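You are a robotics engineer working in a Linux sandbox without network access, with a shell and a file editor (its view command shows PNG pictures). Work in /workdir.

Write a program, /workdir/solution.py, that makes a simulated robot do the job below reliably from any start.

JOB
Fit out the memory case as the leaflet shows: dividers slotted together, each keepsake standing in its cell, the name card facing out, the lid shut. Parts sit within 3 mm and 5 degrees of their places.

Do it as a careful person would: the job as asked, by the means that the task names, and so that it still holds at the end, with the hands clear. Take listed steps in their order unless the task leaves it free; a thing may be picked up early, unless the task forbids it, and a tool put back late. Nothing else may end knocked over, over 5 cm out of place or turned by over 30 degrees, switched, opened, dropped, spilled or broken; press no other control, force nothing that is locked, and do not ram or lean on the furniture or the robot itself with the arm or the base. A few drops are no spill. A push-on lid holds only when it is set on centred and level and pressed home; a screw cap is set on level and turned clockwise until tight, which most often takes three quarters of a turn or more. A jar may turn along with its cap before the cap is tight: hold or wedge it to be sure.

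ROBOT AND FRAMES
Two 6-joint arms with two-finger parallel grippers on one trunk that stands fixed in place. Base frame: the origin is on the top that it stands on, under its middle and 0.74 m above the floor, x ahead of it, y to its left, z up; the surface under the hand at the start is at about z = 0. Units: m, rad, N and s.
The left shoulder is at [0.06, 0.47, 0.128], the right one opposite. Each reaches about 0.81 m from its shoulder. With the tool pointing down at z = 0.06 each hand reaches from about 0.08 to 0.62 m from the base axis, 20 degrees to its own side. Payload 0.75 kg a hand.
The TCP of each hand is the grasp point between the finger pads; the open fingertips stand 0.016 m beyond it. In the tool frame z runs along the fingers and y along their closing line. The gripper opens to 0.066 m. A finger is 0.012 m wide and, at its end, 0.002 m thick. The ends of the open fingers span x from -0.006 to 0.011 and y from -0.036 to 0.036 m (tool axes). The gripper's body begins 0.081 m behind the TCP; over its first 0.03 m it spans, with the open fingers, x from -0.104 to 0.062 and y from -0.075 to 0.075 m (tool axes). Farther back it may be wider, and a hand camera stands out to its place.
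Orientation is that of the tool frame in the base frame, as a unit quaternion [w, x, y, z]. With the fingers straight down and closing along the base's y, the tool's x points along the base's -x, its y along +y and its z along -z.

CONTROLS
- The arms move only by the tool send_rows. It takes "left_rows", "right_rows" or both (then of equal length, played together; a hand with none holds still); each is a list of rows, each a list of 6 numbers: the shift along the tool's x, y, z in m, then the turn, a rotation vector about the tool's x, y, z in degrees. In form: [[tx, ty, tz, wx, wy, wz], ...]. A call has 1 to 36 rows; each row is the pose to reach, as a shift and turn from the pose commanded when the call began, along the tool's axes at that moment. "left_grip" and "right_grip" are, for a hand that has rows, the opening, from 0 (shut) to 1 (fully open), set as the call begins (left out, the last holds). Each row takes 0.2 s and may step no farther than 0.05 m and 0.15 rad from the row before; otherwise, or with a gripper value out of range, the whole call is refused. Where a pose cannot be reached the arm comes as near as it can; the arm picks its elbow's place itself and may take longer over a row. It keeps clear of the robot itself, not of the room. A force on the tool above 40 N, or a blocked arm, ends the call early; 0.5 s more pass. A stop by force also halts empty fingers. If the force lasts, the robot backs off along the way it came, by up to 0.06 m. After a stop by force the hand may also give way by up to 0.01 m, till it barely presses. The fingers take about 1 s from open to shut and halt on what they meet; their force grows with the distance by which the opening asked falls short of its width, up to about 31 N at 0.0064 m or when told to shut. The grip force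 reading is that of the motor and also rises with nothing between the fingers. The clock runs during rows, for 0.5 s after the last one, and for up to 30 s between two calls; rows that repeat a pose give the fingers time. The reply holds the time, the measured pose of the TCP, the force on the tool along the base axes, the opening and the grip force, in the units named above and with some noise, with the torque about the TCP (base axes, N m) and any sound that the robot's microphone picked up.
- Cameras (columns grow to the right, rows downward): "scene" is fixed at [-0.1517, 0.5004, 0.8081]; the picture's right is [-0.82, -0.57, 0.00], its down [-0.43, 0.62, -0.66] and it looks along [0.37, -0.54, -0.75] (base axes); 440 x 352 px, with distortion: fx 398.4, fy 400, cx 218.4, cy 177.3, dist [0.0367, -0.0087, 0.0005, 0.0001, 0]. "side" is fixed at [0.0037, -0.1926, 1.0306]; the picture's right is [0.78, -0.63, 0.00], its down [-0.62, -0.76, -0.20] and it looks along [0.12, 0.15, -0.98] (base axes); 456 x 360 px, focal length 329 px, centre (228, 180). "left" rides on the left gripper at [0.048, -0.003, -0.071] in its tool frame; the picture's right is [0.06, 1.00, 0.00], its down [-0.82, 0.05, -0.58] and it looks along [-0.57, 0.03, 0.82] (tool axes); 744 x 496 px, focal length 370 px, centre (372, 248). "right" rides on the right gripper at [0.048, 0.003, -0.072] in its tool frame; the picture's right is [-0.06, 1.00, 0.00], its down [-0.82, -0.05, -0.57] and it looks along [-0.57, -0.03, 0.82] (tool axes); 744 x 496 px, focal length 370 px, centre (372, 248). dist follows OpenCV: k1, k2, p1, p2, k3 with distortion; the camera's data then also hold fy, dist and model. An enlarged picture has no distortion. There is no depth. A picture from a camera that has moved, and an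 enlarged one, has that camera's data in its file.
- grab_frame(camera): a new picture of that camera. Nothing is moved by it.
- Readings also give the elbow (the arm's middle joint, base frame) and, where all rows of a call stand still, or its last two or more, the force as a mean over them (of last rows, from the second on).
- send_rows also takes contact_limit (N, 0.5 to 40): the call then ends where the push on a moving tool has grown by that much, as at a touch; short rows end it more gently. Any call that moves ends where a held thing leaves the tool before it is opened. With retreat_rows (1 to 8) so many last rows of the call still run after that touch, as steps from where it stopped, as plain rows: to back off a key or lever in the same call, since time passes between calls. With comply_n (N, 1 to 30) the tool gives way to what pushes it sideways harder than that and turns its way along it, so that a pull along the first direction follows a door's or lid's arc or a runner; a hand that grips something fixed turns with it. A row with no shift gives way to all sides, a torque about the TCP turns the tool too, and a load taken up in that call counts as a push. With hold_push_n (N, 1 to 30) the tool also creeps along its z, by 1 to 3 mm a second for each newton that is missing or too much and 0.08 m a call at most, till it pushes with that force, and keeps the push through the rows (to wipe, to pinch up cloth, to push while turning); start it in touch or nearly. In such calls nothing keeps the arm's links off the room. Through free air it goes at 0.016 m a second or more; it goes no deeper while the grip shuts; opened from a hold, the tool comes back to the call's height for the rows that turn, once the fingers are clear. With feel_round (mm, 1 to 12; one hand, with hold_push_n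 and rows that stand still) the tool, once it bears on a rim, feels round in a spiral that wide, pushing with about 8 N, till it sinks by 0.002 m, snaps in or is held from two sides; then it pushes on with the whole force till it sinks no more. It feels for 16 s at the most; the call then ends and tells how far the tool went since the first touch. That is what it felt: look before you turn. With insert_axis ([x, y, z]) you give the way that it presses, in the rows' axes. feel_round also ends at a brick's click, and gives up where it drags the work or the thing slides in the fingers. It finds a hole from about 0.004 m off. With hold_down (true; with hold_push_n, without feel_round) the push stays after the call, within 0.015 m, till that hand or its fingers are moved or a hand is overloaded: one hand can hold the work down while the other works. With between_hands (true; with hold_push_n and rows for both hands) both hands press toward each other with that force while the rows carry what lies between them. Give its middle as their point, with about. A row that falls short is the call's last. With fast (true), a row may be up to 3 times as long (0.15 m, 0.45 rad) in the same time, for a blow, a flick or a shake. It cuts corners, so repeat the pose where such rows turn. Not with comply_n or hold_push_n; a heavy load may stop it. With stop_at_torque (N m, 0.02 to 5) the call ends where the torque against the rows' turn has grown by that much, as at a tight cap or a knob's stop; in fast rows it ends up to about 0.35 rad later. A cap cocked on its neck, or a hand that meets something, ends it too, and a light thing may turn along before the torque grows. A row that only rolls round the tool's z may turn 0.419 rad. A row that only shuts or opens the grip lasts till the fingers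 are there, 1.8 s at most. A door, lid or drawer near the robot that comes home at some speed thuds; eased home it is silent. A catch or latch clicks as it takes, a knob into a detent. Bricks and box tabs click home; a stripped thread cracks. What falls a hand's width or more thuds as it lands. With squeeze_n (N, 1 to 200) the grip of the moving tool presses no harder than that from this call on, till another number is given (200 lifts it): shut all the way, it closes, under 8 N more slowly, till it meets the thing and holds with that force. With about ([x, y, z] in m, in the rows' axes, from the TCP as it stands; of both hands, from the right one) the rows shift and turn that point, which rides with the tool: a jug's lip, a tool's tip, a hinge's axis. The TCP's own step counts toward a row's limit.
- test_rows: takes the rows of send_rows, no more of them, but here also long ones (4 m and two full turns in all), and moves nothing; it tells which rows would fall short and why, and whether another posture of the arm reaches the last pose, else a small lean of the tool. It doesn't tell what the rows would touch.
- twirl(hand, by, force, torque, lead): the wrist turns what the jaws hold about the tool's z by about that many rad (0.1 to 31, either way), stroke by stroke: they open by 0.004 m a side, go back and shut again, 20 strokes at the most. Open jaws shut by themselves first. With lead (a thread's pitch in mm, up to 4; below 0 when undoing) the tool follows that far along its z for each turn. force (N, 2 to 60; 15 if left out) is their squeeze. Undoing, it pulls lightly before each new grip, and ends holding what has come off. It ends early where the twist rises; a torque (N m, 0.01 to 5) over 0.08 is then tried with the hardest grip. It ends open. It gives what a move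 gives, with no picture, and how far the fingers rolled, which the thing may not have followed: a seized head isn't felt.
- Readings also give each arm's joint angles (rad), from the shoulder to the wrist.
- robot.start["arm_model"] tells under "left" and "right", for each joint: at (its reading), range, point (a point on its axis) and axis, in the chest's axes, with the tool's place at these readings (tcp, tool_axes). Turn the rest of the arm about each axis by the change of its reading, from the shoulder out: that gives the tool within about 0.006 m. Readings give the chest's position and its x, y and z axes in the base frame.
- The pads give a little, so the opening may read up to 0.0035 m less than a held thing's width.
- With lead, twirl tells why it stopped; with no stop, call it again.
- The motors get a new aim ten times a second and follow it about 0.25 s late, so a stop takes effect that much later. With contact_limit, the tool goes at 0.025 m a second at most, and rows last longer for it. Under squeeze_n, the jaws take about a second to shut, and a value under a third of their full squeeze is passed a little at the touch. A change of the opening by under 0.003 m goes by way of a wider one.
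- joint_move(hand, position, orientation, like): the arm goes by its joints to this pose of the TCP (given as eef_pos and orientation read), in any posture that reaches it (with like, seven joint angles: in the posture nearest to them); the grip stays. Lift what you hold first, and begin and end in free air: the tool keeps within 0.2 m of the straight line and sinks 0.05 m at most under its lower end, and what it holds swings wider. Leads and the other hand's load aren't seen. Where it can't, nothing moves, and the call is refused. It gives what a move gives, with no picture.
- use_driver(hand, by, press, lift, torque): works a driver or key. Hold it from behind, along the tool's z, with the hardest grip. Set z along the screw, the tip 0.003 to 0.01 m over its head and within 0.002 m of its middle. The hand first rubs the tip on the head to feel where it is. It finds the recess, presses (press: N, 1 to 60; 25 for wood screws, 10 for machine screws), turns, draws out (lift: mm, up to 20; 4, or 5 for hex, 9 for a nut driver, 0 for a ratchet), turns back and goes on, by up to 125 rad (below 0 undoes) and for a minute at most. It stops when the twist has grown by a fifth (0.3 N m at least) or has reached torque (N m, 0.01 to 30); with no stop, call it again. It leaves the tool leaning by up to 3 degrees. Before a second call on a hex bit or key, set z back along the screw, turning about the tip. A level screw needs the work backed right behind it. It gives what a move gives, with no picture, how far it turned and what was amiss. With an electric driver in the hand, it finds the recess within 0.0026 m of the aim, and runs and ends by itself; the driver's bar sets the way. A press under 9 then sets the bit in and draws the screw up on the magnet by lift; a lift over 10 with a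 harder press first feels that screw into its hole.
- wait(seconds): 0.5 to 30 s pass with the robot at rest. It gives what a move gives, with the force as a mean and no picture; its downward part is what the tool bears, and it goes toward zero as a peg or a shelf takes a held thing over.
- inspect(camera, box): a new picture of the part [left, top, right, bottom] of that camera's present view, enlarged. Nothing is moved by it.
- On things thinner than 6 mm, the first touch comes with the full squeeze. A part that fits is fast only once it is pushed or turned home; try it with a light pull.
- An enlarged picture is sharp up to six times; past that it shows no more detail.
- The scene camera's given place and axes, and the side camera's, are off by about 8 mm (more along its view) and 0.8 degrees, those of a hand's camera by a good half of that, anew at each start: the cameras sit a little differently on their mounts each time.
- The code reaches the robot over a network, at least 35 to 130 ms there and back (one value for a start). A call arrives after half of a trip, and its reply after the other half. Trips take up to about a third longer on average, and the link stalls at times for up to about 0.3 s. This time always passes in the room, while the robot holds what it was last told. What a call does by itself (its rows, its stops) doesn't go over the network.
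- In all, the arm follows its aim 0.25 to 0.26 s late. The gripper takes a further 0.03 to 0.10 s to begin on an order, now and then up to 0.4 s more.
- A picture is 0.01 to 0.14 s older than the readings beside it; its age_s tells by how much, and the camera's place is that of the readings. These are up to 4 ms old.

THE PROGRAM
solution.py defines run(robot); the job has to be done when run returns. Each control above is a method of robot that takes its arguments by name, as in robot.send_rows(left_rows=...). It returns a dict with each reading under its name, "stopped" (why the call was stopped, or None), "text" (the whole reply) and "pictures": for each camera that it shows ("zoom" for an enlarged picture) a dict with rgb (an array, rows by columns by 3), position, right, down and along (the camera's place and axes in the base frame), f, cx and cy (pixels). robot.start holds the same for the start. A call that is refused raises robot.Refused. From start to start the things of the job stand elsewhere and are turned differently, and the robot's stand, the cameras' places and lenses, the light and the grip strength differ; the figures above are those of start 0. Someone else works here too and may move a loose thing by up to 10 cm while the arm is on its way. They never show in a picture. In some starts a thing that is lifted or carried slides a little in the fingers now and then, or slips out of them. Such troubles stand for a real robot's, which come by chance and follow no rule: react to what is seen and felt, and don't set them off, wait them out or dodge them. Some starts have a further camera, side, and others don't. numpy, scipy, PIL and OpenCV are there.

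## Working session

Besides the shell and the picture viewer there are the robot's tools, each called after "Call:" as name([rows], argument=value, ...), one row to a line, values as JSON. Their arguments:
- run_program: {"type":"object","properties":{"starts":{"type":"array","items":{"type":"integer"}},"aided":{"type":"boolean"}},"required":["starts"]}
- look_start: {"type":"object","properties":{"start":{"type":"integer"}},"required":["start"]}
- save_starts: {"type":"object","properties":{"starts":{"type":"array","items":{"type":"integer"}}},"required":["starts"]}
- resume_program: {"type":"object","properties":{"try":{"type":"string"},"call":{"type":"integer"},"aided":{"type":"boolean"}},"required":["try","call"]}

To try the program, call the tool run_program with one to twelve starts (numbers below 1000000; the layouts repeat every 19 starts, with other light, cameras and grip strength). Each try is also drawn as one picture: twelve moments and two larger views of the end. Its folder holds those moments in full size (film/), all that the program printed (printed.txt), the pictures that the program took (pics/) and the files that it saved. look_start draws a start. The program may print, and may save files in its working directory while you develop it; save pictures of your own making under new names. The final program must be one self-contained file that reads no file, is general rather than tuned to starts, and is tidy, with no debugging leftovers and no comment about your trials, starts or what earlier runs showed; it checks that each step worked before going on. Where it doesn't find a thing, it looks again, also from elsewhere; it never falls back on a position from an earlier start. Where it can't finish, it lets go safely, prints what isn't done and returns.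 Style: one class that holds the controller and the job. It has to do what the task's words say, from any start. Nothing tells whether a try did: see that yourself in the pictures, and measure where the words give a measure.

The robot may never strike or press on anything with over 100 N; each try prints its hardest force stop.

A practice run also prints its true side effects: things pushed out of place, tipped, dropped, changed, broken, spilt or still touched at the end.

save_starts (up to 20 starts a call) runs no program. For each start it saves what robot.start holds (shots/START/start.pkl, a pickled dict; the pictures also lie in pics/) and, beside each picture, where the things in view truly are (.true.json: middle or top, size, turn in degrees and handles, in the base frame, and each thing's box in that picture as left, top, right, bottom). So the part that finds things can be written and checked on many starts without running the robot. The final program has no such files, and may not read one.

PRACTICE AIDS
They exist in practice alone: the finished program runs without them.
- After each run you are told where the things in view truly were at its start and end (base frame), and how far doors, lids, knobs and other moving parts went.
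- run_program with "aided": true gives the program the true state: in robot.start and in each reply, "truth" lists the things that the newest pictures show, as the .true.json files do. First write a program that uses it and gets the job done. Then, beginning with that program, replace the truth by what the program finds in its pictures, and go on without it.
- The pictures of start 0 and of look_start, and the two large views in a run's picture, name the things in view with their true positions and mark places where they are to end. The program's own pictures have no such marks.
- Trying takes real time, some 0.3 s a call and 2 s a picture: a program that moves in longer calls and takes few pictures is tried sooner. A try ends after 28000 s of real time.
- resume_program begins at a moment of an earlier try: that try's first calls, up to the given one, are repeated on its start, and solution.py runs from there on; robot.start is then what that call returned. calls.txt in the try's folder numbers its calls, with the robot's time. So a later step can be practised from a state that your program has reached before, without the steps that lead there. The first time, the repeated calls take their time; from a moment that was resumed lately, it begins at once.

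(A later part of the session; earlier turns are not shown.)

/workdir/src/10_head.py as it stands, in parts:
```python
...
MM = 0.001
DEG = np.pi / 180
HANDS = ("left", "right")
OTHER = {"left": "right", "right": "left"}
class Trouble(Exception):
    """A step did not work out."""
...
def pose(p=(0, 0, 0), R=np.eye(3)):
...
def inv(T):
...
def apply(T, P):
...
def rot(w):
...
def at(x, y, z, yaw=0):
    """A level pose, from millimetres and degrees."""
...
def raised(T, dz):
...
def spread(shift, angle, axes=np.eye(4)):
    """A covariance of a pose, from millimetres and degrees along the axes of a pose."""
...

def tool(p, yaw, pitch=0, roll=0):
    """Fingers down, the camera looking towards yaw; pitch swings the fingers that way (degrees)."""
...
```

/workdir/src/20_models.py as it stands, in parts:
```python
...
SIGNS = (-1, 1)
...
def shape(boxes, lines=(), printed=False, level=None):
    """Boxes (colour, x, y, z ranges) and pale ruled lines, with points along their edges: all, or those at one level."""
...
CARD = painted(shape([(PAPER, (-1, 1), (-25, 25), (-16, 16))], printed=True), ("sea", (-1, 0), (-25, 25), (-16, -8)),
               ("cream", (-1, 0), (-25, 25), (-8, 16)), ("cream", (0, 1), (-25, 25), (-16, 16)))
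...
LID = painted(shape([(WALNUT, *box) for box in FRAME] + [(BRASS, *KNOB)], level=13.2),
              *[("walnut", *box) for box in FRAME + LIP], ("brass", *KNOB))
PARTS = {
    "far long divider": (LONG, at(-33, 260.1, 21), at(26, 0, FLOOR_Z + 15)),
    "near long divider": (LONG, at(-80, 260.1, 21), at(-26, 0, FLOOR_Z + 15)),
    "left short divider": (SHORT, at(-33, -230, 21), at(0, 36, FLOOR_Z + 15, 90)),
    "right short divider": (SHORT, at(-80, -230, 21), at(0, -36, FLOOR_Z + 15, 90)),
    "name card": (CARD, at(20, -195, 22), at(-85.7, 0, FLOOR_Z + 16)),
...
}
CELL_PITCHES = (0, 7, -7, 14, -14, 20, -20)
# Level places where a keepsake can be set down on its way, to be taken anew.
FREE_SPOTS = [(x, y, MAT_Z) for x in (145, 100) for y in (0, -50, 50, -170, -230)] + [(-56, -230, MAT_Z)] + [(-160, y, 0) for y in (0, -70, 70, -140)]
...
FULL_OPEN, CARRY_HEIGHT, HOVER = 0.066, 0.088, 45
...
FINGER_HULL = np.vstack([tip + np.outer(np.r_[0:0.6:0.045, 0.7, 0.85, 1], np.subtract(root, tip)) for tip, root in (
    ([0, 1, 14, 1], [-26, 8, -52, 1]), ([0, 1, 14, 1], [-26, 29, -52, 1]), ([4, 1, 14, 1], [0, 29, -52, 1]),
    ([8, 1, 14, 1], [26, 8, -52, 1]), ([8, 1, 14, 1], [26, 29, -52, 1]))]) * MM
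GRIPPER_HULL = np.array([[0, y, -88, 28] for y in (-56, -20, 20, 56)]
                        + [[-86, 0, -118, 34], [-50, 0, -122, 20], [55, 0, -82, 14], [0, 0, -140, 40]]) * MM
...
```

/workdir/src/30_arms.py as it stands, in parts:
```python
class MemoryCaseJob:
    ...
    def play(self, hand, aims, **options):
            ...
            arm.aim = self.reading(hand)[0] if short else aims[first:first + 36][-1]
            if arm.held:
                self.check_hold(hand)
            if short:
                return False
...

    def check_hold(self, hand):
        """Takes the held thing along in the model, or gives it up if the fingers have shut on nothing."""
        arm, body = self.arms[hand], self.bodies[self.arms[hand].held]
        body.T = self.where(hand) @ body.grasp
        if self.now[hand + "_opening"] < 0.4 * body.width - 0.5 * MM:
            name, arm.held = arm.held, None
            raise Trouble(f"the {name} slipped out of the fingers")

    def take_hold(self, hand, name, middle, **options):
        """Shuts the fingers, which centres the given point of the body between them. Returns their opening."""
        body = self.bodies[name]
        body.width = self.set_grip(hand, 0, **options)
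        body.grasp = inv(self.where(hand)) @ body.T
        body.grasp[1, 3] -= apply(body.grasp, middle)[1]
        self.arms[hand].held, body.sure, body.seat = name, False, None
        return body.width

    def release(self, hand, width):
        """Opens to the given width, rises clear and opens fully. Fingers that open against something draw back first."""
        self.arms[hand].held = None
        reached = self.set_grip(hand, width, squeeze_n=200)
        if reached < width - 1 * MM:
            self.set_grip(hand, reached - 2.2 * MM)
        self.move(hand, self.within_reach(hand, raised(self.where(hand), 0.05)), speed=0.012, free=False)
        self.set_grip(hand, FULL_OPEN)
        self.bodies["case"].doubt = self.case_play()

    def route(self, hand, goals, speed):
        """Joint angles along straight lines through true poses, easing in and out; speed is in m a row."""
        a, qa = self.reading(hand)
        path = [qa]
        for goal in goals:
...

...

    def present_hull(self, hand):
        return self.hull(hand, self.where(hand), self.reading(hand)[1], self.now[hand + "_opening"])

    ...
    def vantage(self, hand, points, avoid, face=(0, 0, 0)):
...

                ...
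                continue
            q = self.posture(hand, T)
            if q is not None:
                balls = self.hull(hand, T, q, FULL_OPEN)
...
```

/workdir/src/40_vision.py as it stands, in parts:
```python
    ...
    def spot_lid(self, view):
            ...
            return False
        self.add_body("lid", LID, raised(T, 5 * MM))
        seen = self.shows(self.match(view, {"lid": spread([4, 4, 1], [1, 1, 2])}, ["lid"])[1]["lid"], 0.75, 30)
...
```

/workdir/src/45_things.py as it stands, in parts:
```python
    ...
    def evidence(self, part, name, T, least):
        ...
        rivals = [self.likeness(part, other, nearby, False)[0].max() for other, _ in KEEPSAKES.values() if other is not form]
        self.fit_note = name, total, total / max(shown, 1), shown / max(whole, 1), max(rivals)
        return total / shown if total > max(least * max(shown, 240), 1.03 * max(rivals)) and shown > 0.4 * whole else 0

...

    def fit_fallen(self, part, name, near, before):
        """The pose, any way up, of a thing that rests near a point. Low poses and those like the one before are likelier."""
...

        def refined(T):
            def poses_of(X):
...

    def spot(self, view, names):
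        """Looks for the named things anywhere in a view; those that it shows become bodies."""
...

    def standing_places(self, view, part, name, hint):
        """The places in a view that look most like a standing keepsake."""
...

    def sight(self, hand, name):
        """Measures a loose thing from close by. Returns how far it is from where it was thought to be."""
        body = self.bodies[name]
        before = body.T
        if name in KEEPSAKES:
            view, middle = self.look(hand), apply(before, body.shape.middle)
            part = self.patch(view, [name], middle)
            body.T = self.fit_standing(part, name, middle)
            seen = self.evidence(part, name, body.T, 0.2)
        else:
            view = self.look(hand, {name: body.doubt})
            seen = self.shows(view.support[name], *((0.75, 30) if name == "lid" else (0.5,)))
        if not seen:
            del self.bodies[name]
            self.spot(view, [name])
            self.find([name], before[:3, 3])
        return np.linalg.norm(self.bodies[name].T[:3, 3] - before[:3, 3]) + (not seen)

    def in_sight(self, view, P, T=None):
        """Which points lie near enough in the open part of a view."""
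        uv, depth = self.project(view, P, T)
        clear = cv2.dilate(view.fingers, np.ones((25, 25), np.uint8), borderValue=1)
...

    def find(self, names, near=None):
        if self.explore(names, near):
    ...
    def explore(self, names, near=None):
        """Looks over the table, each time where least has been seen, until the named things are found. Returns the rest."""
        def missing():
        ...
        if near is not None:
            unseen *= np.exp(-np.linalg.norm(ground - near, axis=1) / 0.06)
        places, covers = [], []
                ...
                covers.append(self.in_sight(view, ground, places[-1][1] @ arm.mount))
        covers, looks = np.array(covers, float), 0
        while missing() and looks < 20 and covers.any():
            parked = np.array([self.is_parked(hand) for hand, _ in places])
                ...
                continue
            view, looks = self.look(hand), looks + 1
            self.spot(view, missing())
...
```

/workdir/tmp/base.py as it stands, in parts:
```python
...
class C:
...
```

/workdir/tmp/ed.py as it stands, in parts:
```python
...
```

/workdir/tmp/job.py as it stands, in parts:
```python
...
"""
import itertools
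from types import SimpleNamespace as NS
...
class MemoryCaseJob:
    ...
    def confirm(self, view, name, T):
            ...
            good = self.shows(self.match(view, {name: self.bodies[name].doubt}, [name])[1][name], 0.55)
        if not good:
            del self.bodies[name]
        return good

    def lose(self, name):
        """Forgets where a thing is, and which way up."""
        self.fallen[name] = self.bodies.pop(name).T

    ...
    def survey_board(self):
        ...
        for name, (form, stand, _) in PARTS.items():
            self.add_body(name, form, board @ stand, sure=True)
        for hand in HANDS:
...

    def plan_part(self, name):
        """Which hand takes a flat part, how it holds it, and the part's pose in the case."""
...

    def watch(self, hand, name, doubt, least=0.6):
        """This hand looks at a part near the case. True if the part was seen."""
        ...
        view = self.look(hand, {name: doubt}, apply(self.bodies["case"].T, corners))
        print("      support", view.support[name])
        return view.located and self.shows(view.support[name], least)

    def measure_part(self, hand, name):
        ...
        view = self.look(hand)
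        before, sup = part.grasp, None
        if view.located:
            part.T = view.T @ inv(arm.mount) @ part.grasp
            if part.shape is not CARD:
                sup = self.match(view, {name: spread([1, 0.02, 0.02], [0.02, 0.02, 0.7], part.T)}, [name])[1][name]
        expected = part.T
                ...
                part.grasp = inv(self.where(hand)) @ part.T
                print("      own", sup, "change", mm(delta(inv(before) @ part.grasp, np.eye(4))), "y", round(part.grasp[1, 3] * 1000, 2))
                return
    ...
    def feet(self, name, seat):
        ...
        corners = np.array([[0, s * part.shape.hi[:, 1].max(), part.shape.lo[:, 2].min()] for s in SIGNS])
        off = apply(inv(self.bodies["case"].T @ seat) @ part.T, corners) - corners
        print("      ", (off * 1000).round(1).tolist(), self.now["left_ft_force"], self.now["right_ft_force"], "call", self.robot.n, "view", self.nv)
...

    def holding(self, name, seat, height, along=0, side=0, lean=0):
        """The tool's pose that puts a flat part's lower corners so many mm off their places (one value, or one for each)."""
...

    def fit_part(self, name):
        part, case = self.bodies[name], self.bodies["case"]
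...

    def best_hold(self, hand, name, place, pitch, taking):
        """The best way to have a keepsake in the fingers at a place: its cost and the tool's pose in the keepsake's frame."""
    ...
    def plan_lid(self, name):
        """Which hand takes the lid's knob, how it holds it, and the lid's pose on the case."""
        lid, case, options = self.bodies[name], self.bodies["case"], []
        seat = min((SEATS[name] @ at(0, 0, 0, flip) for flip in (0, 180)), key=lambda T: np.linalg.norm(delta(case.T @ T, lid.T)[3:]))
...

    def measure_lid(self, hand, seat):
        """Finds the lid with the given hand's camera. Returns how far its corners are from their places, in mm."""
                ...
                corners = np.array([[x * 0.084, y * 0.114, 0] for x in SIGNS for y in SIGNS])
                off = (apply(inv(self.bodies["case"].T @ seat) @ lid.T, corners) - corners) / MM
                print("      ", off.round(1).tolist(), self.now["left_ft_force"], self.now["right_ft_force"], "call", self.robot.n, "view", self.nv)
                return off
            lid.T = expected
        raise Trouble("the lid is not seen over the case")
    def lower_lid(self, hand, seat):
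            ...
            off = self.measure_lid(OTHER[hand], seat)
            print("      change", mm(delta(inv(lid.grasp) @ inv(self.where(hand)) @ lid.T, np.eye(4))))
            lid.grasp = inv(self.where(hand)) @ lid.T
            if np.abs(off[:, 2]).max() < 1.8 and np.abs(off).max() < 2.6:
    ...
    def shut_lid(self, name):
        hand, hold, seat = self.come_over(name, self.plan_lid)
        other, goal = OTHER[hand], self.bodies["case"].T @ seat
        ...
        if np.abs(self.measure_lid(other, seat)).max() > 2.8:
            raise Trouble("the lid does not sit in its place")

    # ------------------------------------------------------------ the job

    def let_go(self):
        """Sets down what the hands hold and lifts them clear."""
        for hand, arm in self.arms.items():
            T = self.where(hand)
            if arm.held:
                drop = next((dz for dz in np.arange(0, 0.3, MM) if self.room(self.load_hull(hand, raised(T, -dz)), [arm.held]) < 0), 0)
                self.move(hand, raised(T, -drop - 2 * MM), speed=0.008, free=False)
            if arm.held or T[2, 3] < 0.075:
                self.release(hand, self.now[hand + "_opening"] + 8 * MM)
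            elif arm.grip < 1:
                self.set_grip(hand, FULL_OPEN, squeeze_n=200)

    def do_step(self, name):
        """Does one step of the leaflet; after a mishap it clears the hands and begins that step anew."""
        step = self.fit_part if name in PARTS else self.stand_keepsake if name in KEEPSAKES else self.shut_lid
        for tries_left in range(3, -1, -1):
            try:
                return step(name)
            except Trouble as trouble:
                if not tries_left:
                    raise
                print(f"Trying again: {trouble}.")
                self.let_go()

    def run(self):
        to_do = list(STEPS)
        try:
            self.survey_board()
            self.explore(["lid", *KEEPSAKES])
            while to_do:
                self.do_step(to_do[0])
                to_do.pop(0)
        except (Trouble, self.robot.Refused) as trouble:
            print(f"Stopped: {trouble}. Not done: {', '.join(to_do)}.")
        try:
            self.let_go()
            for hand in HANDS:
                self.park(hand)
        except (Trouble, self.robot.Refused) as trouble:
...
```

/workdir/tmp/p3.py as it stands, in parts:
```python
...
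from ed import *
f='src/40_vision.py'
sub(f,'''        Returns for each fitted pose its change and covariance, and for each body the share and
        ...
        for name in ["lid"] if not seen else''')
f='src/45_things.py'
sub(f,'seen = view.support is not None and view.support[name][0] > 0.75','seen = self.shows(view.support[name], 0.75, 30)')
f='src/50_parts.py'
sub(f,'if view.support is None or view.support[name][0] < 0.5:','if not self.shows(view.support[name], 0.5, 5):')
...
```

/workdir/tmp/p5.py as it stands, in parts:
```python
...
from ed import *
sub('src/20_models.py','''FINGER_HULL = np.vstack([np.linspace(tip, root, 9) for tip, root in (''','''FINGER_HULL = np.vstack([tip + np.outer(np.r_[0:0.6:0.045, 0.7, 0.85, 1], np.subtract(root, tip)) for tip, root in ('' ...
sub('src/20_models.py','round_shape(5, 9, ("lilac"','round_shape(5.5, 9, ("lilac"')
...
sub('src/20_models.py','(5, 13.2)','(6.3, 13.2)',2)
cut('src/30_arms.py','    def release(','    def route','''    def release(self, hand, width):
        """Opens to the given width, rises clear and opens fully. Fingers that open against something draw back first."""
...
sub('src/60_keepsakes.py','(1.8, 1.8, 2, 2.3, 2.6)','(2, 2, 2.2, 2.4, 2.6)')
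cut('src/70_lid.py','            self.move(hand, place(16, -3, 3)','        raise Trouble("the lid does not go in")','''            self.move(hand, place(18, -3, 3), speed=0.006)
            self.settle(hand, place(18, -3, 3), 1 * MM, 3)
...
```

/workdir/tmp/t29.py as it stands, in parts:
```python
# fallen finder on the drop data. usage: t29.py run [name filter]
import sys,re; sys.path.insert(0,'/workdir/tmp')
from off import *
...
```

```bash
cd /workdir && cp -r src tmp/src_bak4 && cat > tmp/p1.py <<'EOF'
import sys; sys.path.insert(0,'/workdir/tmp')
from ed import *
# ---- head
sub('src/10_head.py','''def tool(p, yaw''','''def swung(T, p, axis):
    """The pose at p whose z is axis, turned from T no more than that needs."""
    w = np.cross(T[:3, 2], axis) + 1e-9 * T[:3, 0]
    return pose(p, rot(w / np.linalg.norm(w) * np.arctan2(np.linalg.norm(w), T[:3, 2] @ axis)) @ T[:3, :3])


def tool(p, yaw''')
# ---- arms
sub('src/30_arms.py','''            if arm.held:
                self.check_hold(hand)
''','''            for holder in (h for h in HANDS if self.arms[h].held):
                self.check_hold(holder)
''')
cut('src/30_arms.py','    def check_hold','    def route','''    def check_hold(self, hand):
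        """Takes the held thing along in the model, or gives it up if it has left the fingers."""
        arm, body = self.arms[hand], self.bodies[self.arms[hand].held]
        body.T = self.where(hand) @ body.grasp
        if "left the tool" in (self.now["stopped"] or "") or self.now[hand + "_opening"] < 0.4 * body.width:
            name, arm.held = arm.held, None
            self.lose(name)
            raise Trouble(f"the {name} slipped out of the fingers")

    def take_hold(self, hand, name, hold, width):
        """Shuts the fingers on a thing that is about that wide, which centres it between them."""
        body = self.bodies[name]
        found = self.set_grip(hand, 0, squeeze_n=15 if name in KEEPSAKES else 200)
        if not max(width - 7 * MM, 0.15 * width) < found < width + 4 * MM:
            raise Trouble(f"the {name} is not between the fingers")
        body.grasp = inv(self.where(hand)) @ body.T
        body.grasp[1, 3] -= apply(body.grasp, hold[:3, 3])[1]
        body.width, body.sure, body.seat = found, False, None
        self.arms[hand].held, self.arms[OTHER[hand]].held = name, None

    def release(self, hand, width, away=(0, 0, 0.05)):
        """Opens to the given width, moves clear and opens fully. Fingers that open against something draw back first."""
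        self.arms[hand].held = None
        reached = self.set_grip(hand, width, squeeze_n=200)
        if reached < width - 1 * MM:
            self.set_grip(hand, reached - 2.2 * MM)
        self.move(hand, self.within_reach(hand, pose(away) @ self.where(hand)), speed=0.012, free=False)
        self.set_grip(hand, FULL_OPEN)
        self.bodies["case"].doubt = self.case_play()

''')
sub('src/30_arms.py','''    def present_hull(self, hand):''','''    def strain(self, hand, poses, width=None, ignore=()):
        """How far the wrist rolls at these poses; infinite if one is out of reach or, with the fingers that wide, has no room."""
        rolls = []
        for T in poses:
            q = self.posture(hand, T)
            if q is None or width and self.room(self.hull(hand, T, q, width), ignore) < 0:
                return np.inf
            rolls.append(abs(q[5]))
        return max(rolls)

    def present_hull(self, hand):''')
# ---- vision
sub('src/40_vision.py','''self.add_body("lid", LID, raised(T, 5 * MM))''','''self.add_body("lid", LID, raised(T, 5 * MM), doubt=spread([2, 2, 0.7], [0.5, 0.5, 1], T))''')
# ---- things
sub('src/45_things.py','''        self.fit_note = name, total, total / max(shown, 1), shown / max(whole, 1), max(rivals)
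''','')
cut('src/45_things.py','    def fit_fallen','        def refined','''    def merit(self, part, form, poses, near, before, fine=True):
        """How well poses near a point fit the picture. Low poses and those like the one before are likelier."""
        middle, eye = poses[:, :3] @ [*form.middle, 1], part.T[:3, 3]
        doubt = 3 * middle[:, 2] + 0.02 * self.swing(form, poses, before)
        return self.likeness(part, form, poses, fine)[0] * np.exp(-doubt) * ((near - eye) ** 2).sum() / ((middle - eye) ** 2).sum(1)

    def fit_fallen(self, part, name, near, before):
        """The pose, any way up, of a thing that rests near a point."""
        form, relief, eye, count = FORMS[name], self.relief(name, near), part.T[:3, 3], 3000

        def score(poses, fine):
            return self.merit(part, form, poses, near, before, fine)

''')
cut('src/45_things.py','    def spot(self','    def standing_places','''    def fit_keepsake(self, part, name, near, before=np.eye(4)):
        """The pose of a keepsake near a point: standing, unless quite another one fits the picture better."""
        form, T = FORMS[name], self.fit_standing(part, name, near)
        total, shown, _ = self.likeness(part, form, T[None])
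        if name in self.fallen or total < 1.8 * shown:
            other = self.fit_fallen(part, name, near, before)
            stands, lies = self.merit(part, form, np.array([T, other]), near, before)
            unlike = self.swing(form, other, T) > 20 * DEG or other[2, 3] > T[2, 3] + 8 * MM
            if unlike and lies > max(stands, 0) * (1.03 if name in self.fallen else 1.2):
                return other
        return T

    def spot(self, view, names):
        """Looks for the named things anywhere in a view; those that it shows become bodies."""
        if "lid" in names and "lid" not in self.fallen:
            self.spot_lid(view)
        part = self.patch(view, names)
        for name in (name for name in names if name in KEEPSAKES or name in self.fallen):
            hint = cv2.GaussianBlur(np.max([part.odds[k] for k in set(FORMS[name].fine.paint)], 0) * (part.depth > 0), (0, 0), 4)
            for near in (self.fallen_places if name in self.fallen else self.standing_places)(view, part, name, hint):
                close = self.patch(view, [name], near) if name in KEEPSAKES else part
                if name in self.fallen:
                    T = (self.fit_keepsake if name in KEEPSAKES else self.fit_fallen)(close, name, near, self.fallen[name])
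                else:
                    T = self.fit_standing(close, name, near)
                if self.evidence(close, name, T, 0.85) and self.confirm(view, name, T):
                    break

''')
cut('src/45_things.py','    def sight(self','    def in_sight','''    def sight(self, hand, name):
        """Measures a loose thing from close by. Returns how far it is from where it was thought to be."""
        body, form, before = self.bodies[name], FORMS[name], self.bodies[name].T
        middle = apply(before, form.middle)
        if name in KEEPSAKES:
            view = self.look(hand)
            part = self.patch(view, [name], middle)
            T = self.fit_keepsake(part, name, middle, before)
            body.T = swung(before, T[:3, 3], T[:3, 2])
            seen = self.evidence(part, name, T, 0.2)
        else:
            view = self.look(hand, {name: body.doubt})
            seen = self.shows(view.support[name], *((0.75, 30) if name == "lid" else (0.5,)))
        if seen:
            return np.linalg.norm(apply(body.T, form.middle) - middle) + 0.015 * self.swing(form, body.T, before)
        del self.bodies[name]
        self.spot(view, [name])
        self.find(name, before)
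        return np.inf

''')
cut('src/45_things.py','    def find(self','        """Looks over the table','''    def find(self, name, before=None):
        """Looks for a thing, first round where it was before: standing as it should, and then any way up."""
        if name not in self.fallen and self.explore([name], 0 if name in PARTS else 8, before):
            self.fallen[name] = self.bodies["board"].T if before is None else before
        if self.explore([name], 24, self.fallen.get(name) if before is None else before):
            raise Trouble(f"the {name} is nowhere to be seen")

    def explore(self, names, looks, near=None):
''')
sub('src/45_things.py','np.linalg.norm(ground - near, axis=1) / 0.06','np.linalg.norm((ground - near[:3, 3])[:, :2], axis=1) / 0.06')
sub('src/45_things.py','''        covers, looks = np.array(covers, float), 0
        while missing() and looks < 20 and covers.any():''','''        covers = np.array(covers, float)
        while missing() and looks and covers.any():''')
sub('src/45_things.py','self.look(hand), looks + 1','self.look(hand), looks - 1')
sub('src/45_things.py','''            q = self.posture(hand, T)
            if q is None or self.room(self.hull(hand, T, q, FULL_OPEN)) < 0.02:''','''            q = self.posture(hand, T)
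            if q is None or self.room(self.hull(hand, T, q, FULL_OPEN)) < 0.02:''')
open('/workdir/src/47_take.py','w').write('''
    # ------------------------------------------------------------ taking things

    def come_over(self, name, planner):
        """Brings a hand over a loose thing, anew if the thing turns out to be elsewhere. Returns the plan for it."""
        for slack in (1, 1, 1.3, 1.6, 2, 2.5):
            self.find(name)
            plan = planner(name)
            self.park(OTHER[plan.hand])
            self.travel(plan.hand, self.bodies[name].T @ plan.take @ at(0, 0, -HOVER), CARRY_HEIGHT)
            if self.sight(plan.hand, name) < 6 * MM * slack:
                self.move(plan.hand, self.bodies[name].T @ plan.take @ at(0, 0, -30))
                self.settle(plan.hand, self.bodies[name].T @ plan.take @ at(0, 0, -30), 2 * MM)
                if self.sight(plan.hand, name) < 3 * MM * slack:
                    return plan
        raise Trouble(f"the {name} is never where it was seen")

    def opening_for(self, name, T, width):
        """How wide the fingers may open round a thing of that width, with the tool at T."""
        widths = np.minimum(width + np.array([13, 10, 8, 6, 4.5]) * MM, FULL_OPEN)
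        return next((w for w in widths if self.room(self.gripper_hull(raised(T, 3 * MM), w), [name]) > 1.5 * MM), widths[-1])

    def take(self, hand, name, hold, width, press=0):
        """Takes a thing that is that wide and lifts it off. The fingertips first press so many mm on what it lies on."""
        T = self.bodies[name].T @ hold
        self.set_grip(hand, self.opening_for(name, T, width))
        self.move(hand, T, speed=0.01)
        self.settle(hand, T, tries=3, free=not press)
        if press:
            self.move(hand, T @ at(0, 0, press), speed=0.003, free=False)
        self.take_hold(hand, name, hold, width)
        self.move(hand, raised(self.where(hand), 0.02 if name in PARTS else 0.012), speed=0.007, free=False)

    def off_seat(self, name):
        """How far a thing is from its place in the case."""
        return np.linalg.norm((inv(self.bodies["case"].T @ SEATS[name]) @ self.bodies[name].T)[:3, 3])
''')
EOF
python3 tmp/p1.py; grep -n "opening_for" -r src | head
```

```text
src/60_keepsakes.py:72:    def opening_for(self, name, T, width):
src/60_keepsakes.py:80:        self.set_grip(hand, self.opening_for(name, T, width))
src/60_keepsakes.py:110:        self.release(hand, self.opening_for(name, self.where(hand), body.shape.width))
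src/47_take.py:18:    def opening_for(self, name, T, width):
src/47_take.py:26:        self.set_grip(hand, self.opening_for(name, T, width))
```

```bash
cd /workdir && cat > tmp/p2.py <<'EOF'
import sys; sys.path.insert(0,'/workdir/tmp')
from ed import *
sub('src/47_take.py','''        return next((w for w in widths if self.room(self.gripper_hull(raised(T, 3 * MM), w), [name]) > 1.5 * MM), widths[-1])
''','''        rooms = np.array([self.room(self.gripper_hull(T, w), [name]) for w in widths])
        return widths[rooms > min(1.5 * MM, rooms[-1] - 0.3 * MM)][0]
''')
# ---- parts
sub('src/50_parts.py','''self.add_body(name, form, board @ stand, sure=True)''','''self.add_body(name, form, board @ stand, sure=True, doubt=spread([0.6, 1, 0.02], [0.02, 0.7, 0.3], board))''')
cut('src/50_parts.py','    def plan_part','    def watch','''    def top_holds(self, name):
        """The ways in which a hand that holds a flat part from above can lower it into its place."""
        form, case = FORMS[name], self.bodies["case"]
        depth, flips = (7.5 * MM, [0]) if form is CARD else (17 * MM, [0, 180])
        for hand, pitch, yaw, flip in itertools.product(HANDS, (0, 8, 14, 20, 26, -8, -14), (90, -90), flips):
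            hold, seat = tool((0, 0, form.half[2] - depth), yaw, pitch) @ at(-4, 0, -15), SEATS[name] @ at(0, 0, 0, flip)
            strain = self.strain(hand, [raised(case.T @ seat @ turn([tilt * DEG, 0, 0]) @ hold, up) for tilt in (-3, 3) for up in (0, 0.05)])
            if strain < np.inf:
                yield NS(hand=hand, take=hold, seat=seat, cost=max(pitch, -2 * pitch) / 10, strain=strain, pinch=None)

    def edge_holds(self, name):
        """The ways in which a hand can pinch a flat part that lies on its face, with the fingertips on the ground."""
        part, form = self.bodies[name], FORMS[name]
        face = turn([0, np.sign(part.T[2, 0]) * np.pi / 2, 0])
        places, yaws = ([0], (0, 180)) if form is CARD else ([58, -58, 47, -47, 68, -68], (90, -90))
        for hand, place, yaw, pitch in itertools.product(HANDS, places, yaws, (0, 12, -12, 24, -24)):
            hold = face @ tool((0, place * MM, -form.half[0]), yaw, pitch) @ at(-4 - pitch / 4, 0, -16)
            width = 2 * form.half[1 if form is CARD else 2]
            spare = min(self.room(self.gripper_hull(part.T @ hold @ at(0, 0, -8), width + 12 * MM), [name]), 5 * MM)
            cost = self.strain(hand, [part.T @ hold @ at(0, 0, -back) for back in (5, HOVER)], width + 5 * MM, [name])
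            if cost < np.inf:
                yield NS(hand=hand, take=hold, pinch=width, cost=cost / 2 + abs(pitch) / 8 - spare / (2 * MM))

    def meeting(self, name, giver, taker):
        """A pose in the air at which two hands can both have a flat part, each with its own hold; or None."""
        options = []
        for x, y, yaw, roll in itertools.product((0.3, 0.22), (0, 0.08, -0.08), range(0, 360, 30), (-45, 45)):
            T = tool((x, y, 0.17), yaw, 0, roll) @ inv(taker.take)
            if max((T @ plan.take)[2, 2] for plan in (giver, taker)) < -0.55:
                cost = sum(self.strain(plan.hand, [T @ plan.take @ at(0, 0, -back) for back in (0, HOVER)], 0.04, [name]) for plan in (giver, taker))
                if cost < np.inf:
                    hulls = [self.hull(plan.hand, T @ plan.take, self.posture(plan.hand, T @ plan.take), 0.04) for plan in (giver, taker)]
                    if self.apart(*(hull[len(FINGER_HULL) * 2:] for hull in hulls)) > 0.015:
                        options.append((cost + 10 * abs(y), len(options), T))
        return min(options)[2] if options else None

    def plan_part(self, name):
        """Which hand takes a flat part and how: from above if it stands, else by its edges, to hand it to the other."""
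        part, tops = self.bodies[name], list(self.top_holds(name))
        for plan in tops:
            poses = [part.T @ plan.take @ at(0, 0, -back) for back in (0, HOVER)]
            plan.total = plan.cost + max(plan.strain, self.strain(plan.hand, poses, 0.01, [name]) if part.T[2, 2] > 0.7 else np.inf)
        if min((plan.total for plan in tops), default=np.inf) < np.inf:
            return min(tops, key=lambda plan: plan.total)
        for plan in sorted(self.edge_holds(name), key=lambda plan: plan.cost)[:12]:
            for plan.taker in sorted((top for top in tops if top.hand != plan.hand), key=lambda top: top.cost + top.strain)[:4]:
                plan.meeting = self.meeting(name, plan, plan.taker)
                if plan.meeting is not None:
                    return plan
        raise Trouble(f"no hand can take the {name} to its place")

    def hand_over(self, name, plan):
        """Picks up a flat part that lies on its face and passes it to the other hand, which takes it from above."""
        part, giver, taker, hold = self.bodies[name], plan.hand, plan.taker.hand, plan.taker.take
        self.take(giver, name, plan.take, plan.pinch, press=3)
        self.travel(giver, plan.meeting @ plan.take, speed=0.025)
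        self.look(giver)
        self.travel(taker, part.T @ hold @ at(0, 0, -HOVER))
        for back, doubt in ((25, 4), (0, 1.5)):
            if not self.shows(self.look(taker, {name: spread(doubt, doubt)}).support[name], 0.4):
                raise Trouble(f"the {name} is not seen in the hand")
            part.grasp = inv(self.where(giver)) @ part.T
            self.set_grip(taker, 0.03)
            self.move(taker, part.T @ hold @ at(0, 0, -back), speed=0.01)
            self.settle(taker, part.T @ hold @ at(0, 0, -back), 1 * MM, 3)
        self.take_hold(taker, name, hold, 2 * part.shape.half[0])
        self.release(giver, plan.pinch + 14 * MM, away=-0.05 * self.where(giver)[:3, 2])
        self.park(giver)

''')
sub('src/50_parts.py','''        print("      support", view.support[name])
''','')
sub('src/50_parts.py','''        before, sup = part.grasp, None
''','')
sub('src/50_parts.py','''sup = self.match(view, {name: spread([1, 0.02, 0.02], [0.02, 0.02, 0.7], part.T)}, [name])[1][name]''','''self.match(view, {name: spread([1, 0.02, 0.02], [0.02, 0.02, 0.7], part.T)}, [name])''')
cut('src/50_parts.py','                print("      own"','                return\n','')
cut('src/50_parts.py','        off = apply(inv(self.bodies["case"].T @ seat) @ part.T, corners)','    def holding','''        return (apply(inv(self.bodies["case"].T @ seat) @ part.T, corners) - corners) / MM

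''')
for w in ('rim','gate','home'): sub('src/50_parts.py',f'                print("   {w}")\n','')
cut('src/50_parts.py','    def fit_part',None,'''    def watch_place(self, hand, name, avoid):
        """Brings a hand to where it sees a flat part's place in the case."""
        goal = self.bodies["case"].T @ SEATS[name]
        ends = np.array([[0, s * FORMS[name].half[1], z] for s in SIGNS for z in (0, 0.055)])
        self.travel(hand, self.vantage(hand, apply(goal, ends), avoid, goal[:3, 0]))

    def check_seat(self, hand, name, seat):
        """True, and noted as done, if this hand sees a flat part sitting in its place."""
        part, before = self.bodies[name], self.bodies[name].T
        part.T = self.bodies["case"].T @ seat
        if not self.watch(hand, name, spread([0.6, 0.7, 0.7], [0.3, 2, 0.3], part.T), 0.45):
            part.T = before
        elif np.abs(self.feet(name, seat)).max() < 2.5:
            part.seat, part.sure = seat, part.shape is not CARD
        return part.seat is not None

    def fit_part(self, name):
        self.find(name)
        if self.off_seat(name) < 0.02:
            self.park("right")
            self.watch_place("left", name, [self.present_hull("right")])
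            if self.check_seat("left", name, SEATS[name]):
                return
        plan = self.come_over(name, self.plan_part)
        if plan.pinch:
            self.hand_over(name, plan)
            plan = plan.taker
        else:
            self.take(plan.hand, name, plan.take, 2 * FORMS[name].half[0])
        hand, home = plan.hand, self.bodies["case"].T @ plan.seat @ plan.take
        hover = raised(home, 0.049)
        self.watch_place(OTHER[hand], name, [self.present_hull(hand)] + [self.hull(hand, T, self.posture(hand, T), 0.02) for T in (hover, home)])
        self.travel(hand, hover, height=hover[2, 3] + 0.006, speed=0.025)
        (self.lower_card if FORMS[name] is CARD else self.lower_divider)(hand, name, plan.seat)
        self.release(hand, 0.016)
        if not self.check_seat(OTHER[hand], name, plan.seat):
            self.lose(name)
            raise Trouble(f"the {name} does not sit in its place")
''')
# ---- keepsakes
cut('src/60_keepsakes.py','    def best_hold',None,'''    def holds(self, form, place, pitch, taking):
        """Ways to have a keepsake in the fingers that keep the gripper off the ground: how awkward each is, and the tool's pose in its frame."""
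        inside, height = self.in_case(place), form.tip + 4 * MM if abs(pitch) < 90 else min(form.tip + 4 * MM, form.height - 7 * MM)
        rolls, backs = ([0], [0]) if not inside else (range(-15, 16, 5), [0, 3, 6]) if taking else ([0, -2.5, 2.5, -5, 5], [0])
        for roll, back in itertools.product(rolls, backs):
            first = tool((0, 0, height), 0, pitch, roll) @ at(-3.5, 0, -11 - back)
            for hold in ROUND_TURNS @ first:
                x, y, z = (place @ hold)[:3, :3].T
                askew = inside * max(abs(y @ self.bodies["case"].T[:3, 0]) - 0.26, 0)
                if -0.7 < -x[2] < (0.6 if taking else 0.83) and abs(y[2]) < 0.55 and z[2] < -0.5 and (taking or askew < 0.5):
                    yield np.arccos(min(-z[2], 1)) / (20 * DEG) + abs(roll) / 6 + back / 2 + (2 if taking else 8) * askew, hold

    def best_hold(self, hand, name, place, pitch, taking):
        """The best of those ways for one hand, with its cost; or None."""
        form, options = FORMS[name], []
        least = form.width + (3 if self.in_case(place) else 9) * MM
        for cost, hold in self.holds(form, place, pitch, taking):
            T = place @ hold
            if self.room(self.gripper_hull(T, least), [name]) > -0.5 * MM:
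                spare = min(self.room(self.gripper_hull(T @ at(0, 0, -7), least + 10 * MM), [name]), 8 * MM)
                wrist = abs((heading(T) / DEG - self.bearing(hand, T[:3, 3])) % 360 - 180)
                options.append((cost + wrist / 100 - spare / (4 * MM), len(options), hold))
        for cost, _, hold in sorted(options):
            T = place @ hold
            for P in (T, T @ at(0, 0, -HOVER) if taking else raised(T, 0.03), raised(T, CARRY_HEIGHT - T[2, 3])):
                q = self.posture(hand, P)
                if q is None or self.room(self.hull(hand, P, q, least)[len(FINGER_HULL) * 2 + len(GRIPPER_HULL) * (name in self.fallen):]) < 8 * MM:
                    break
            else:
                return cost, hold
        return None

    def plan_carry(self, name, takes, goals, pitches):
        """The hand, its two holds and the goal with which a keepsake is best carried to one of the goals; or None."""
        best = None
        for pitch in pitches:
            if best and best.cost < abs(pitch) / 10 - 2.5:
                break
            for hand, goal in itertools.product(HANDS, goals):
                take = takes(hand, pitch)
                put = take and self.best_hold(hand, name, goal, pitch, False)
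                if put and (not best or take[0] + put[0] < best.cost):
                    best = NS(cost=take[0] + put[0], hand=hand, take=take[1], put=put[1], goal=goal)
        return best

    def plan_keepsake(self, name):
        """The next leg of a keepsake's way: to its cell, or else to a free spot, where it is set down as upright as can be."""
        form, start, cell = FORMS[name], self.bodies[name].T, self.bodies["case"].T @ SEATS[name]

        def takes_at(place):
            return functools.cache(lambda hand, pitch: self.best_hold(hand, name, place, pitch, True))

        def resting(spot, yaw, tilt):
            T = spot @ at(0, 0, 0, yaw) @ turn([0, tilt * DEG, 0])
            return raised(T, spot[2, 3] - apply(T, form.fine.points)[:, 2].min())
        takes = takes_at(start)
        plan = self.plan_carry(name, takes, [cell], CELL_PITCHES)
        if plan:
            return plan
        spots = [self.bodies["board"].T @ at(*spot) for spot in FREE_SPOTS]
        spots = [T for T in spots if self.room(np.array([[*T[:2, 3], z, 0] for z in (0.038, 0.05)]), [name, "board"]) > 0.04]
        spots.sort(key=lambda T: np.linalg.norm(T[:3, 3] - start[:3, 3]))
        leads_on = functools.cache(lambda k: self.plan_carry(name, takes_at(spots[k]), [cell], CELL_PITCHES))
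        for tilt, (k, spot) in itertools.product((0, 15, 30, 45, 90, 130), enumerate(spots)):
            goals = [resting(spot, yaw, tilt) for yaw in range(0, 360, 30 if tilt else 360)]
            if tilt > 45:
                goals = [T for T in goals if any(self.best_hold(hand, name, T, tilt - 40, True) for hand in HANDS)]
            plan = self.plan_carry(name, takes, goals, SPOT_PITCHES)
            if plan and leads_on(k):
                return plan
        raise Trouble(f"no hand can take the {name} to its cell")

    def put_keepsake(self, hand, name, goal, hold):
        """Sets the held keepsake down at goal; the fingers open only once it bears on the floor."""
        body, T = self.bodies[name], goal @ hold
        self.travel(hand, raised(T, CARRY_HEIGHT - T[2, 3]), CARRY_HEIGHT, speed=0.028)
        before = self.bodies["case"].T
        self.look(hand)
        if self.in_case(goal):
            goal = self.bodies["case"].T @ inv(before) @ goal
        T[:3, 3] += goal[:3, 3] - (T @ body.grasp)[:3, 3]
        self.move(hand, raised(T, 0.036), speed=0.01)
        self.settle(hand, raised(T, 0.036), 1.5 * MM, 3)
        for _ in range(3):
            self.move(hand, raised(T, 3 * MM), speed=0.007)
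            self.settle(hand, raised(T, 3 * MM), 0.8 * MM, 3)
            self.move(hand, raised(T, -1.5 * MM), speed=0.003, free=False)
            if not self.in_case(goal) or np.linalg.norm(delta(self.where(hand), T)[:2]) < 1.1 * MM:
                break
        self.release(hand, self.opening_for(name, self.where(hand), body.shape.width))
        body.T = goal if goal[2, 2] < 0.5 else swung(goal, goal[:3, 3], np.array([0, 0, 1]))

    def stand_keepsake(self, name):
        """Carries a keepsake, again if need be, until it is seen standing in the middle of its cell."""
        def stands():
            body = self.bodies[name]
            if self.off_seat(name) < allowed * MM and body.T[2, 2] > 0.99:
                body.seat = inv(self.bodies["case"].T) @ body.T
            return body.seat is not None
        for allowed in (2, 2, 2, 2.2, 2.4, 2.6, 2.6, 2.6):
            plan = self.come_over(name, self.plan_keepsake)
            if stands():
                return
            self.take(plan.hand, name, plan.take, FORMS[name].width)
            self.put_keepsake(plan.hand, name, plan.goal, plan.put)
            if self.in_case(plan.goal) and self.sight(plan.hand, name) < np.inf and stands():
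                return
        raise Trouble(f"the {name} does not stand in the middle of its cell")
''')
sub('src/10_head.py','import itertools','import functools\nimport itertools')
sub('src/20_models.py','''CELL_PITCHES = (0, 7, -7, 14, -14, 20, -20)
''','''# The angles between the fingers and a keepsake's axis on its way to its cell or to a free spot, and the turns about that axis.
CELL_PITCHES = (0, 7, -7, 14, -14, 20, -20)
SPOT_PITCHES = CELL_PITCHES + tuple(s * pitch for pitch in range(25, 181, 5) for s in SIGNS)
ROUND_TURNS = np.array([at(0, 0, 0, yaw) for yaw in range(0, 360, 15)])
''')
# ---- lid
cut('src/70_lid.py','        lid, case, options','    def measure_lid','''        lid, case, best = self.bodies[name], self.bodies["case"], NS(cost=np.inf)
        seat = min((SEATS[name] @ at(0, 0, 0, flip) for flip in (0, 180)), key=lambda T: self.swing(LID, case.T @ T, lid.T))
        for pitch, hand, yaw in itertools.product((0, 8, 14, 20, 26), HANDS, range(0, 360, 15)):
            if best.cost < pitch / 10:
                break
            hold = tool((0, 0, 20 * MM), yaw, pitch) @ at(-3.5, 0, -9)
            cost = pitch / 10 + self.strain(hand, [raised(T @ hold, up) for T in (lid.T, case.T @ seat) for up in (0.065, 0)], FULL_OPEN, [name])
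            if cost < best.cost:
                best = NS(cost=cost, hand=hand, take=hold, seat=seat)
        if best.cost == np.inf:
            raise Trouble("no hand can take the lid to the case")
        return best

''')
cut('src/70_lid.py','                off = (apply','            lid.T = expected','''                return (apply(inv(self.bodies["case"].T @ seat) @ lid.T, corners) - corners) / MM
''')
cut('src/70_lid.py','            print("      change"','            lid.grasp =','')
cut('src/70_lid.py','        hand, hold, seat = self.come_over','        hover = ','''        plan = self.come_over(name, self.plan_lid)
        hand, other, hold, seat = plan.hand, OTHER[plan.hand], plan.take, plan.seat
        self.take(hand, name, hold, 22 * MM)
        goal = self.bodies["case"].T @ seat
''')
sub('src/70_lid.py','''            raise Trouble("the lid does not sit in its place")
''','''            raise Trouble("the lid does not sit in its place")
        self.bodies[name].seat = seat
''')
# ---- job
open('/workdir/src/80_job.py','w').write('''
    # ------------------------------------------------------------ the job

    def let_go(self):
        """Sets down what the hands hold and lifts them clear."""
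        for hand in sorted(HANDS, key=lambda hand: bool(self.arms[hand].held)):
            arm, T, name = self.arms[hand], self.where(hand), self.arms[hand].held
            if name:
                drop = next((dz for dz in np.arange(0, 0.3, MM) if self.room(self.load_hull(hand, raised(T, -dz)), [name]) < 0), 0)
                self.move(hand, raised(T, -drop - 2 * MM), speed=0.008, free=False)
                self.release(hand, self.now[hand + "_opening"] + 8 * MM)
                self.lose(name)
            elif T[2, 3] < 0.075:
                self.release(hand, self.now[hand + "_opening"] + 8 * MM)
            elif arm.grip < 1:
                self.set_grip(hand, FULL_OPEN, squeeze_n=200)

    def do_step(self, name):
        """Does one step of the leaflet; after a mishap it clears the hands and begins that step anew."""
        step = self.fit_part if name in PARTS else self.stand_keepsake if name in KEEPSAKES else self.shut_lid
        for attempt in range(6):
            try:
                if attempt:
                    self.let_go()
                return step(name)
            except Trouble as trouble:
                print(f"Mishap: {trouble}.")
        raise Trouble(f"too many mishaps with the {name}")

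    def to_do(self):
        return [name for name in STEPS if name not in self.seated()]

    def run(self):
        try:
            self.survey_board()
            self.explore(["lid", *KEEPSAKES], 20)
            while self.to_do():
                self.do_step(self.to_do()[0])
        except (Trouble, self.robot.Refused) as trouble:
            print(f"Stopped: {trouble}. Not done: {', '.join(self.to_do())}.")
        try:
            self.let_go()
            for hand in HANDS:
                self.park(hand)
        except (Trouble, self.robot.Refused) as trouble:
            print(f"The hands are not parked: {trouble}.")
''')
sub('src/45_things.py','''        if not good:
            del self.bodies[name]
        return good
''','''        if not good:
            del self.bodies[name]
        elif name in self.fallen and name in KEEPSAKES:  # it may have pushed those next to it
            for other in (self.bodies[n] for n in self.seated() if n in KEEPSAKES):
                other.seat = other.seat if np.linalg.norm(other.T[:2, 3] - middle[:2]) > 0.045 else None
        return good
''')
EOF
python3 tmp/p2.py && python3 build.py && python3 -c "
import sys; sys.path.insert(0,'tmp'); import job" && python3 -m pyflakes tmp/job.py; cat tmp/tp.py tmp/lay.py tmp/dbg.py | head -60
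```

```text
def true_pose(t,o,board):
    "pose of a keepsake's base in my world from truth t; o = true board origin"
    p=np.array(t['centre'])-o; h=t['size'][2]
    if t['tilt']:
        out=np.array([MAT_X[0]*MM-p[0],p[0]-MAT_X[1]*MM,MAT_Y[0]*MM-p[1],p[1]-MAT_Y[1]*MM]); d=np.array([[-1,0,0],[1,0,0],[0,-1,0],[0,1,0]])[out.argmax()]
        R=rot(np.cross([0,0,1],d)*t['tilt']*DEG); return board@pose(p-R[:,2]*h/2,R)
    z=min((0,MAT_Z*MM,FLOOR_Z*MM),key=lambda z:abs(z-p[2]+h/2))
    return board@pose([p[0],p[1],z])
import sys; sys.path.insert(0,'/workdir/tmp')
from dbg import *
KN={'model lighthouse':'lighthouse','little sand jar':'sand jar','sea urchin shell':'shell','pocket compass':'compass','beach pebble':'pebble','model buoy':'buoy','kite string reel':'reel','larch cone':'larch cone','green-topped film tub':'film tub'}
def layout(s):
    T=truth(s)+truth(s+19) if s<19 else truth(s)
    d={}
    for t in T: d.setdefault(t['name'],t)
    L=[t for t in T if t['name']=='long divider']
    x=min(t['centre'][0] for t in L)+.080; y=L[0]['centre'][1]-.260
    return np.array([x,y,0]),d
if __name__=='__main__':
    im=np.full((1000,1300,3),255,np.uint8)
    def px(x,y): return (int(650-y*1000*1.0),int(480-x*1000*1.0))
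    def rect(x0,x1,y0,y1,c): cv2.rectangle(im,px(x0/1000,y0/1000),px(x1/1000,y1/1000),c,1)
    rect(*MAT_X,*MAT_Y,(0,150,0)); rect(-84,84,-114,114,(0,0,100)); rect(207,350,-200,216,(100,100,100)); rect(9,177,151,379,(0,0,100))
    for x in (-80,-33): rect(x-2,x+2,155,365,(0,100,200)); rect(x-2,x+2,-305,-155,(200,100,0))
    rect(19,21,-220,-170,(0,0,0))
    for s in range(19):
        o,d=layout(s); line=f'{s:2d} o={o[:2]} '
        for n,k in KN.items():
            if n in d:
                p=np.array(d[n]['centre'])-o; t=d[n]['tilt']
                line+=f' {k[:3]}({p[0]*1000:4.0f},{p[1]*1000:4.0f}{"/"+str(t) if t else ""})'
                cv2.circle(im,px(*p[:2]),15,(0,0,255) if t else (200,0,0),1); cv2.putText(im,str(s),tuple(np.array(px(*p[:2]))+[-7,4]),0,.35,(0,0,0),1)
            else: line+=f' {k[:3]}(?)'
        p=np.array(d['glazed lid']['centre'])-o; line+=f" lid({p[0]*1000:.0f},{p[1]*1000:.0f},{d['glazed lid']['yaw']},t{d['glazed lid']['tilt']})"
        print(line)
        for c,r in (((0,0),.053),((.06,.47),.115),((.06,-.47),.115)): cv2.circle(im,px(c[0]-o[0],c[1]-o[1]),int(r*1000),(170,170,170),1)
    cv2.imwrite('/workdir/tmp/a.png',im)
import sys; sys.path.insert(0,'/workdir/tmp')
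from job import *
import pickle,json,glob,time
np.set_printoptions(precision=3,suppress=True,linewidth=200)
def draw(v,S=None,z=1,gain=1.0):
    im=np.clip(v.rgb[...,::-1]*gain,0,255).astype(np.uint8)
    cs,_=cv2.findContours(v.hidden,cv2.RETR_LIST,cv2.CHAIN_APPROX_NONE); im=im.copy(); cv2.drawContours(im,cs,-1,(255,0,255),1)
    im=cv2.resize(im,None,fx=z,fy=z,interpolation=cv2.INTER_CUBIC)
    S=getattr(v,'samples',None) if S is None else S
    if S is not None:
        for p,t,ok in zip(S.uv,S.tangent,S.found):
            cv2.line(im,tuple((((p-t*1.2)+.5)*z*16-8).astype(int)),tuple((((p+t*1.2)+.5)*z*16-8).astype(int)),(0,255,0) if ok else (0,0,255),1,cv2.LINE_AA,4)
    return np.ascontiguousarray(im[::-1,::-1]) if v.camera in HANDS else im
def sheet(ims,out,cols=3,scale=1.0):
    ims=[cv2.resize(i,None,fx=scale,fy=scale,interpolation=cv2.INTER_AREA) for i in ims]
    H=max(i.shape[0] for i in ims); W=max(i.shape[1] for i in ims); M=np.zeros((H*((len(ims)+cols-1)//cols),W*cols,3),np.uint8)
    for k,i in enumerate(ims): M[k//cols*H:k//cols*H+i.shape[0],k%cols*W:k%cols*W+i.shape[1]]=i
    cv2.imwrite(out,M)
def truth(s):
    T={}
    for f in sorted(glob.glob(f'/workdir/shots/{s}/pics/*.true.json')):
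        for t in json.load(open(f))['things']: T[(t['name'],tuple(t['centre']))]=t
    return list(T.values())
python3.13: No module named pyflakes
```

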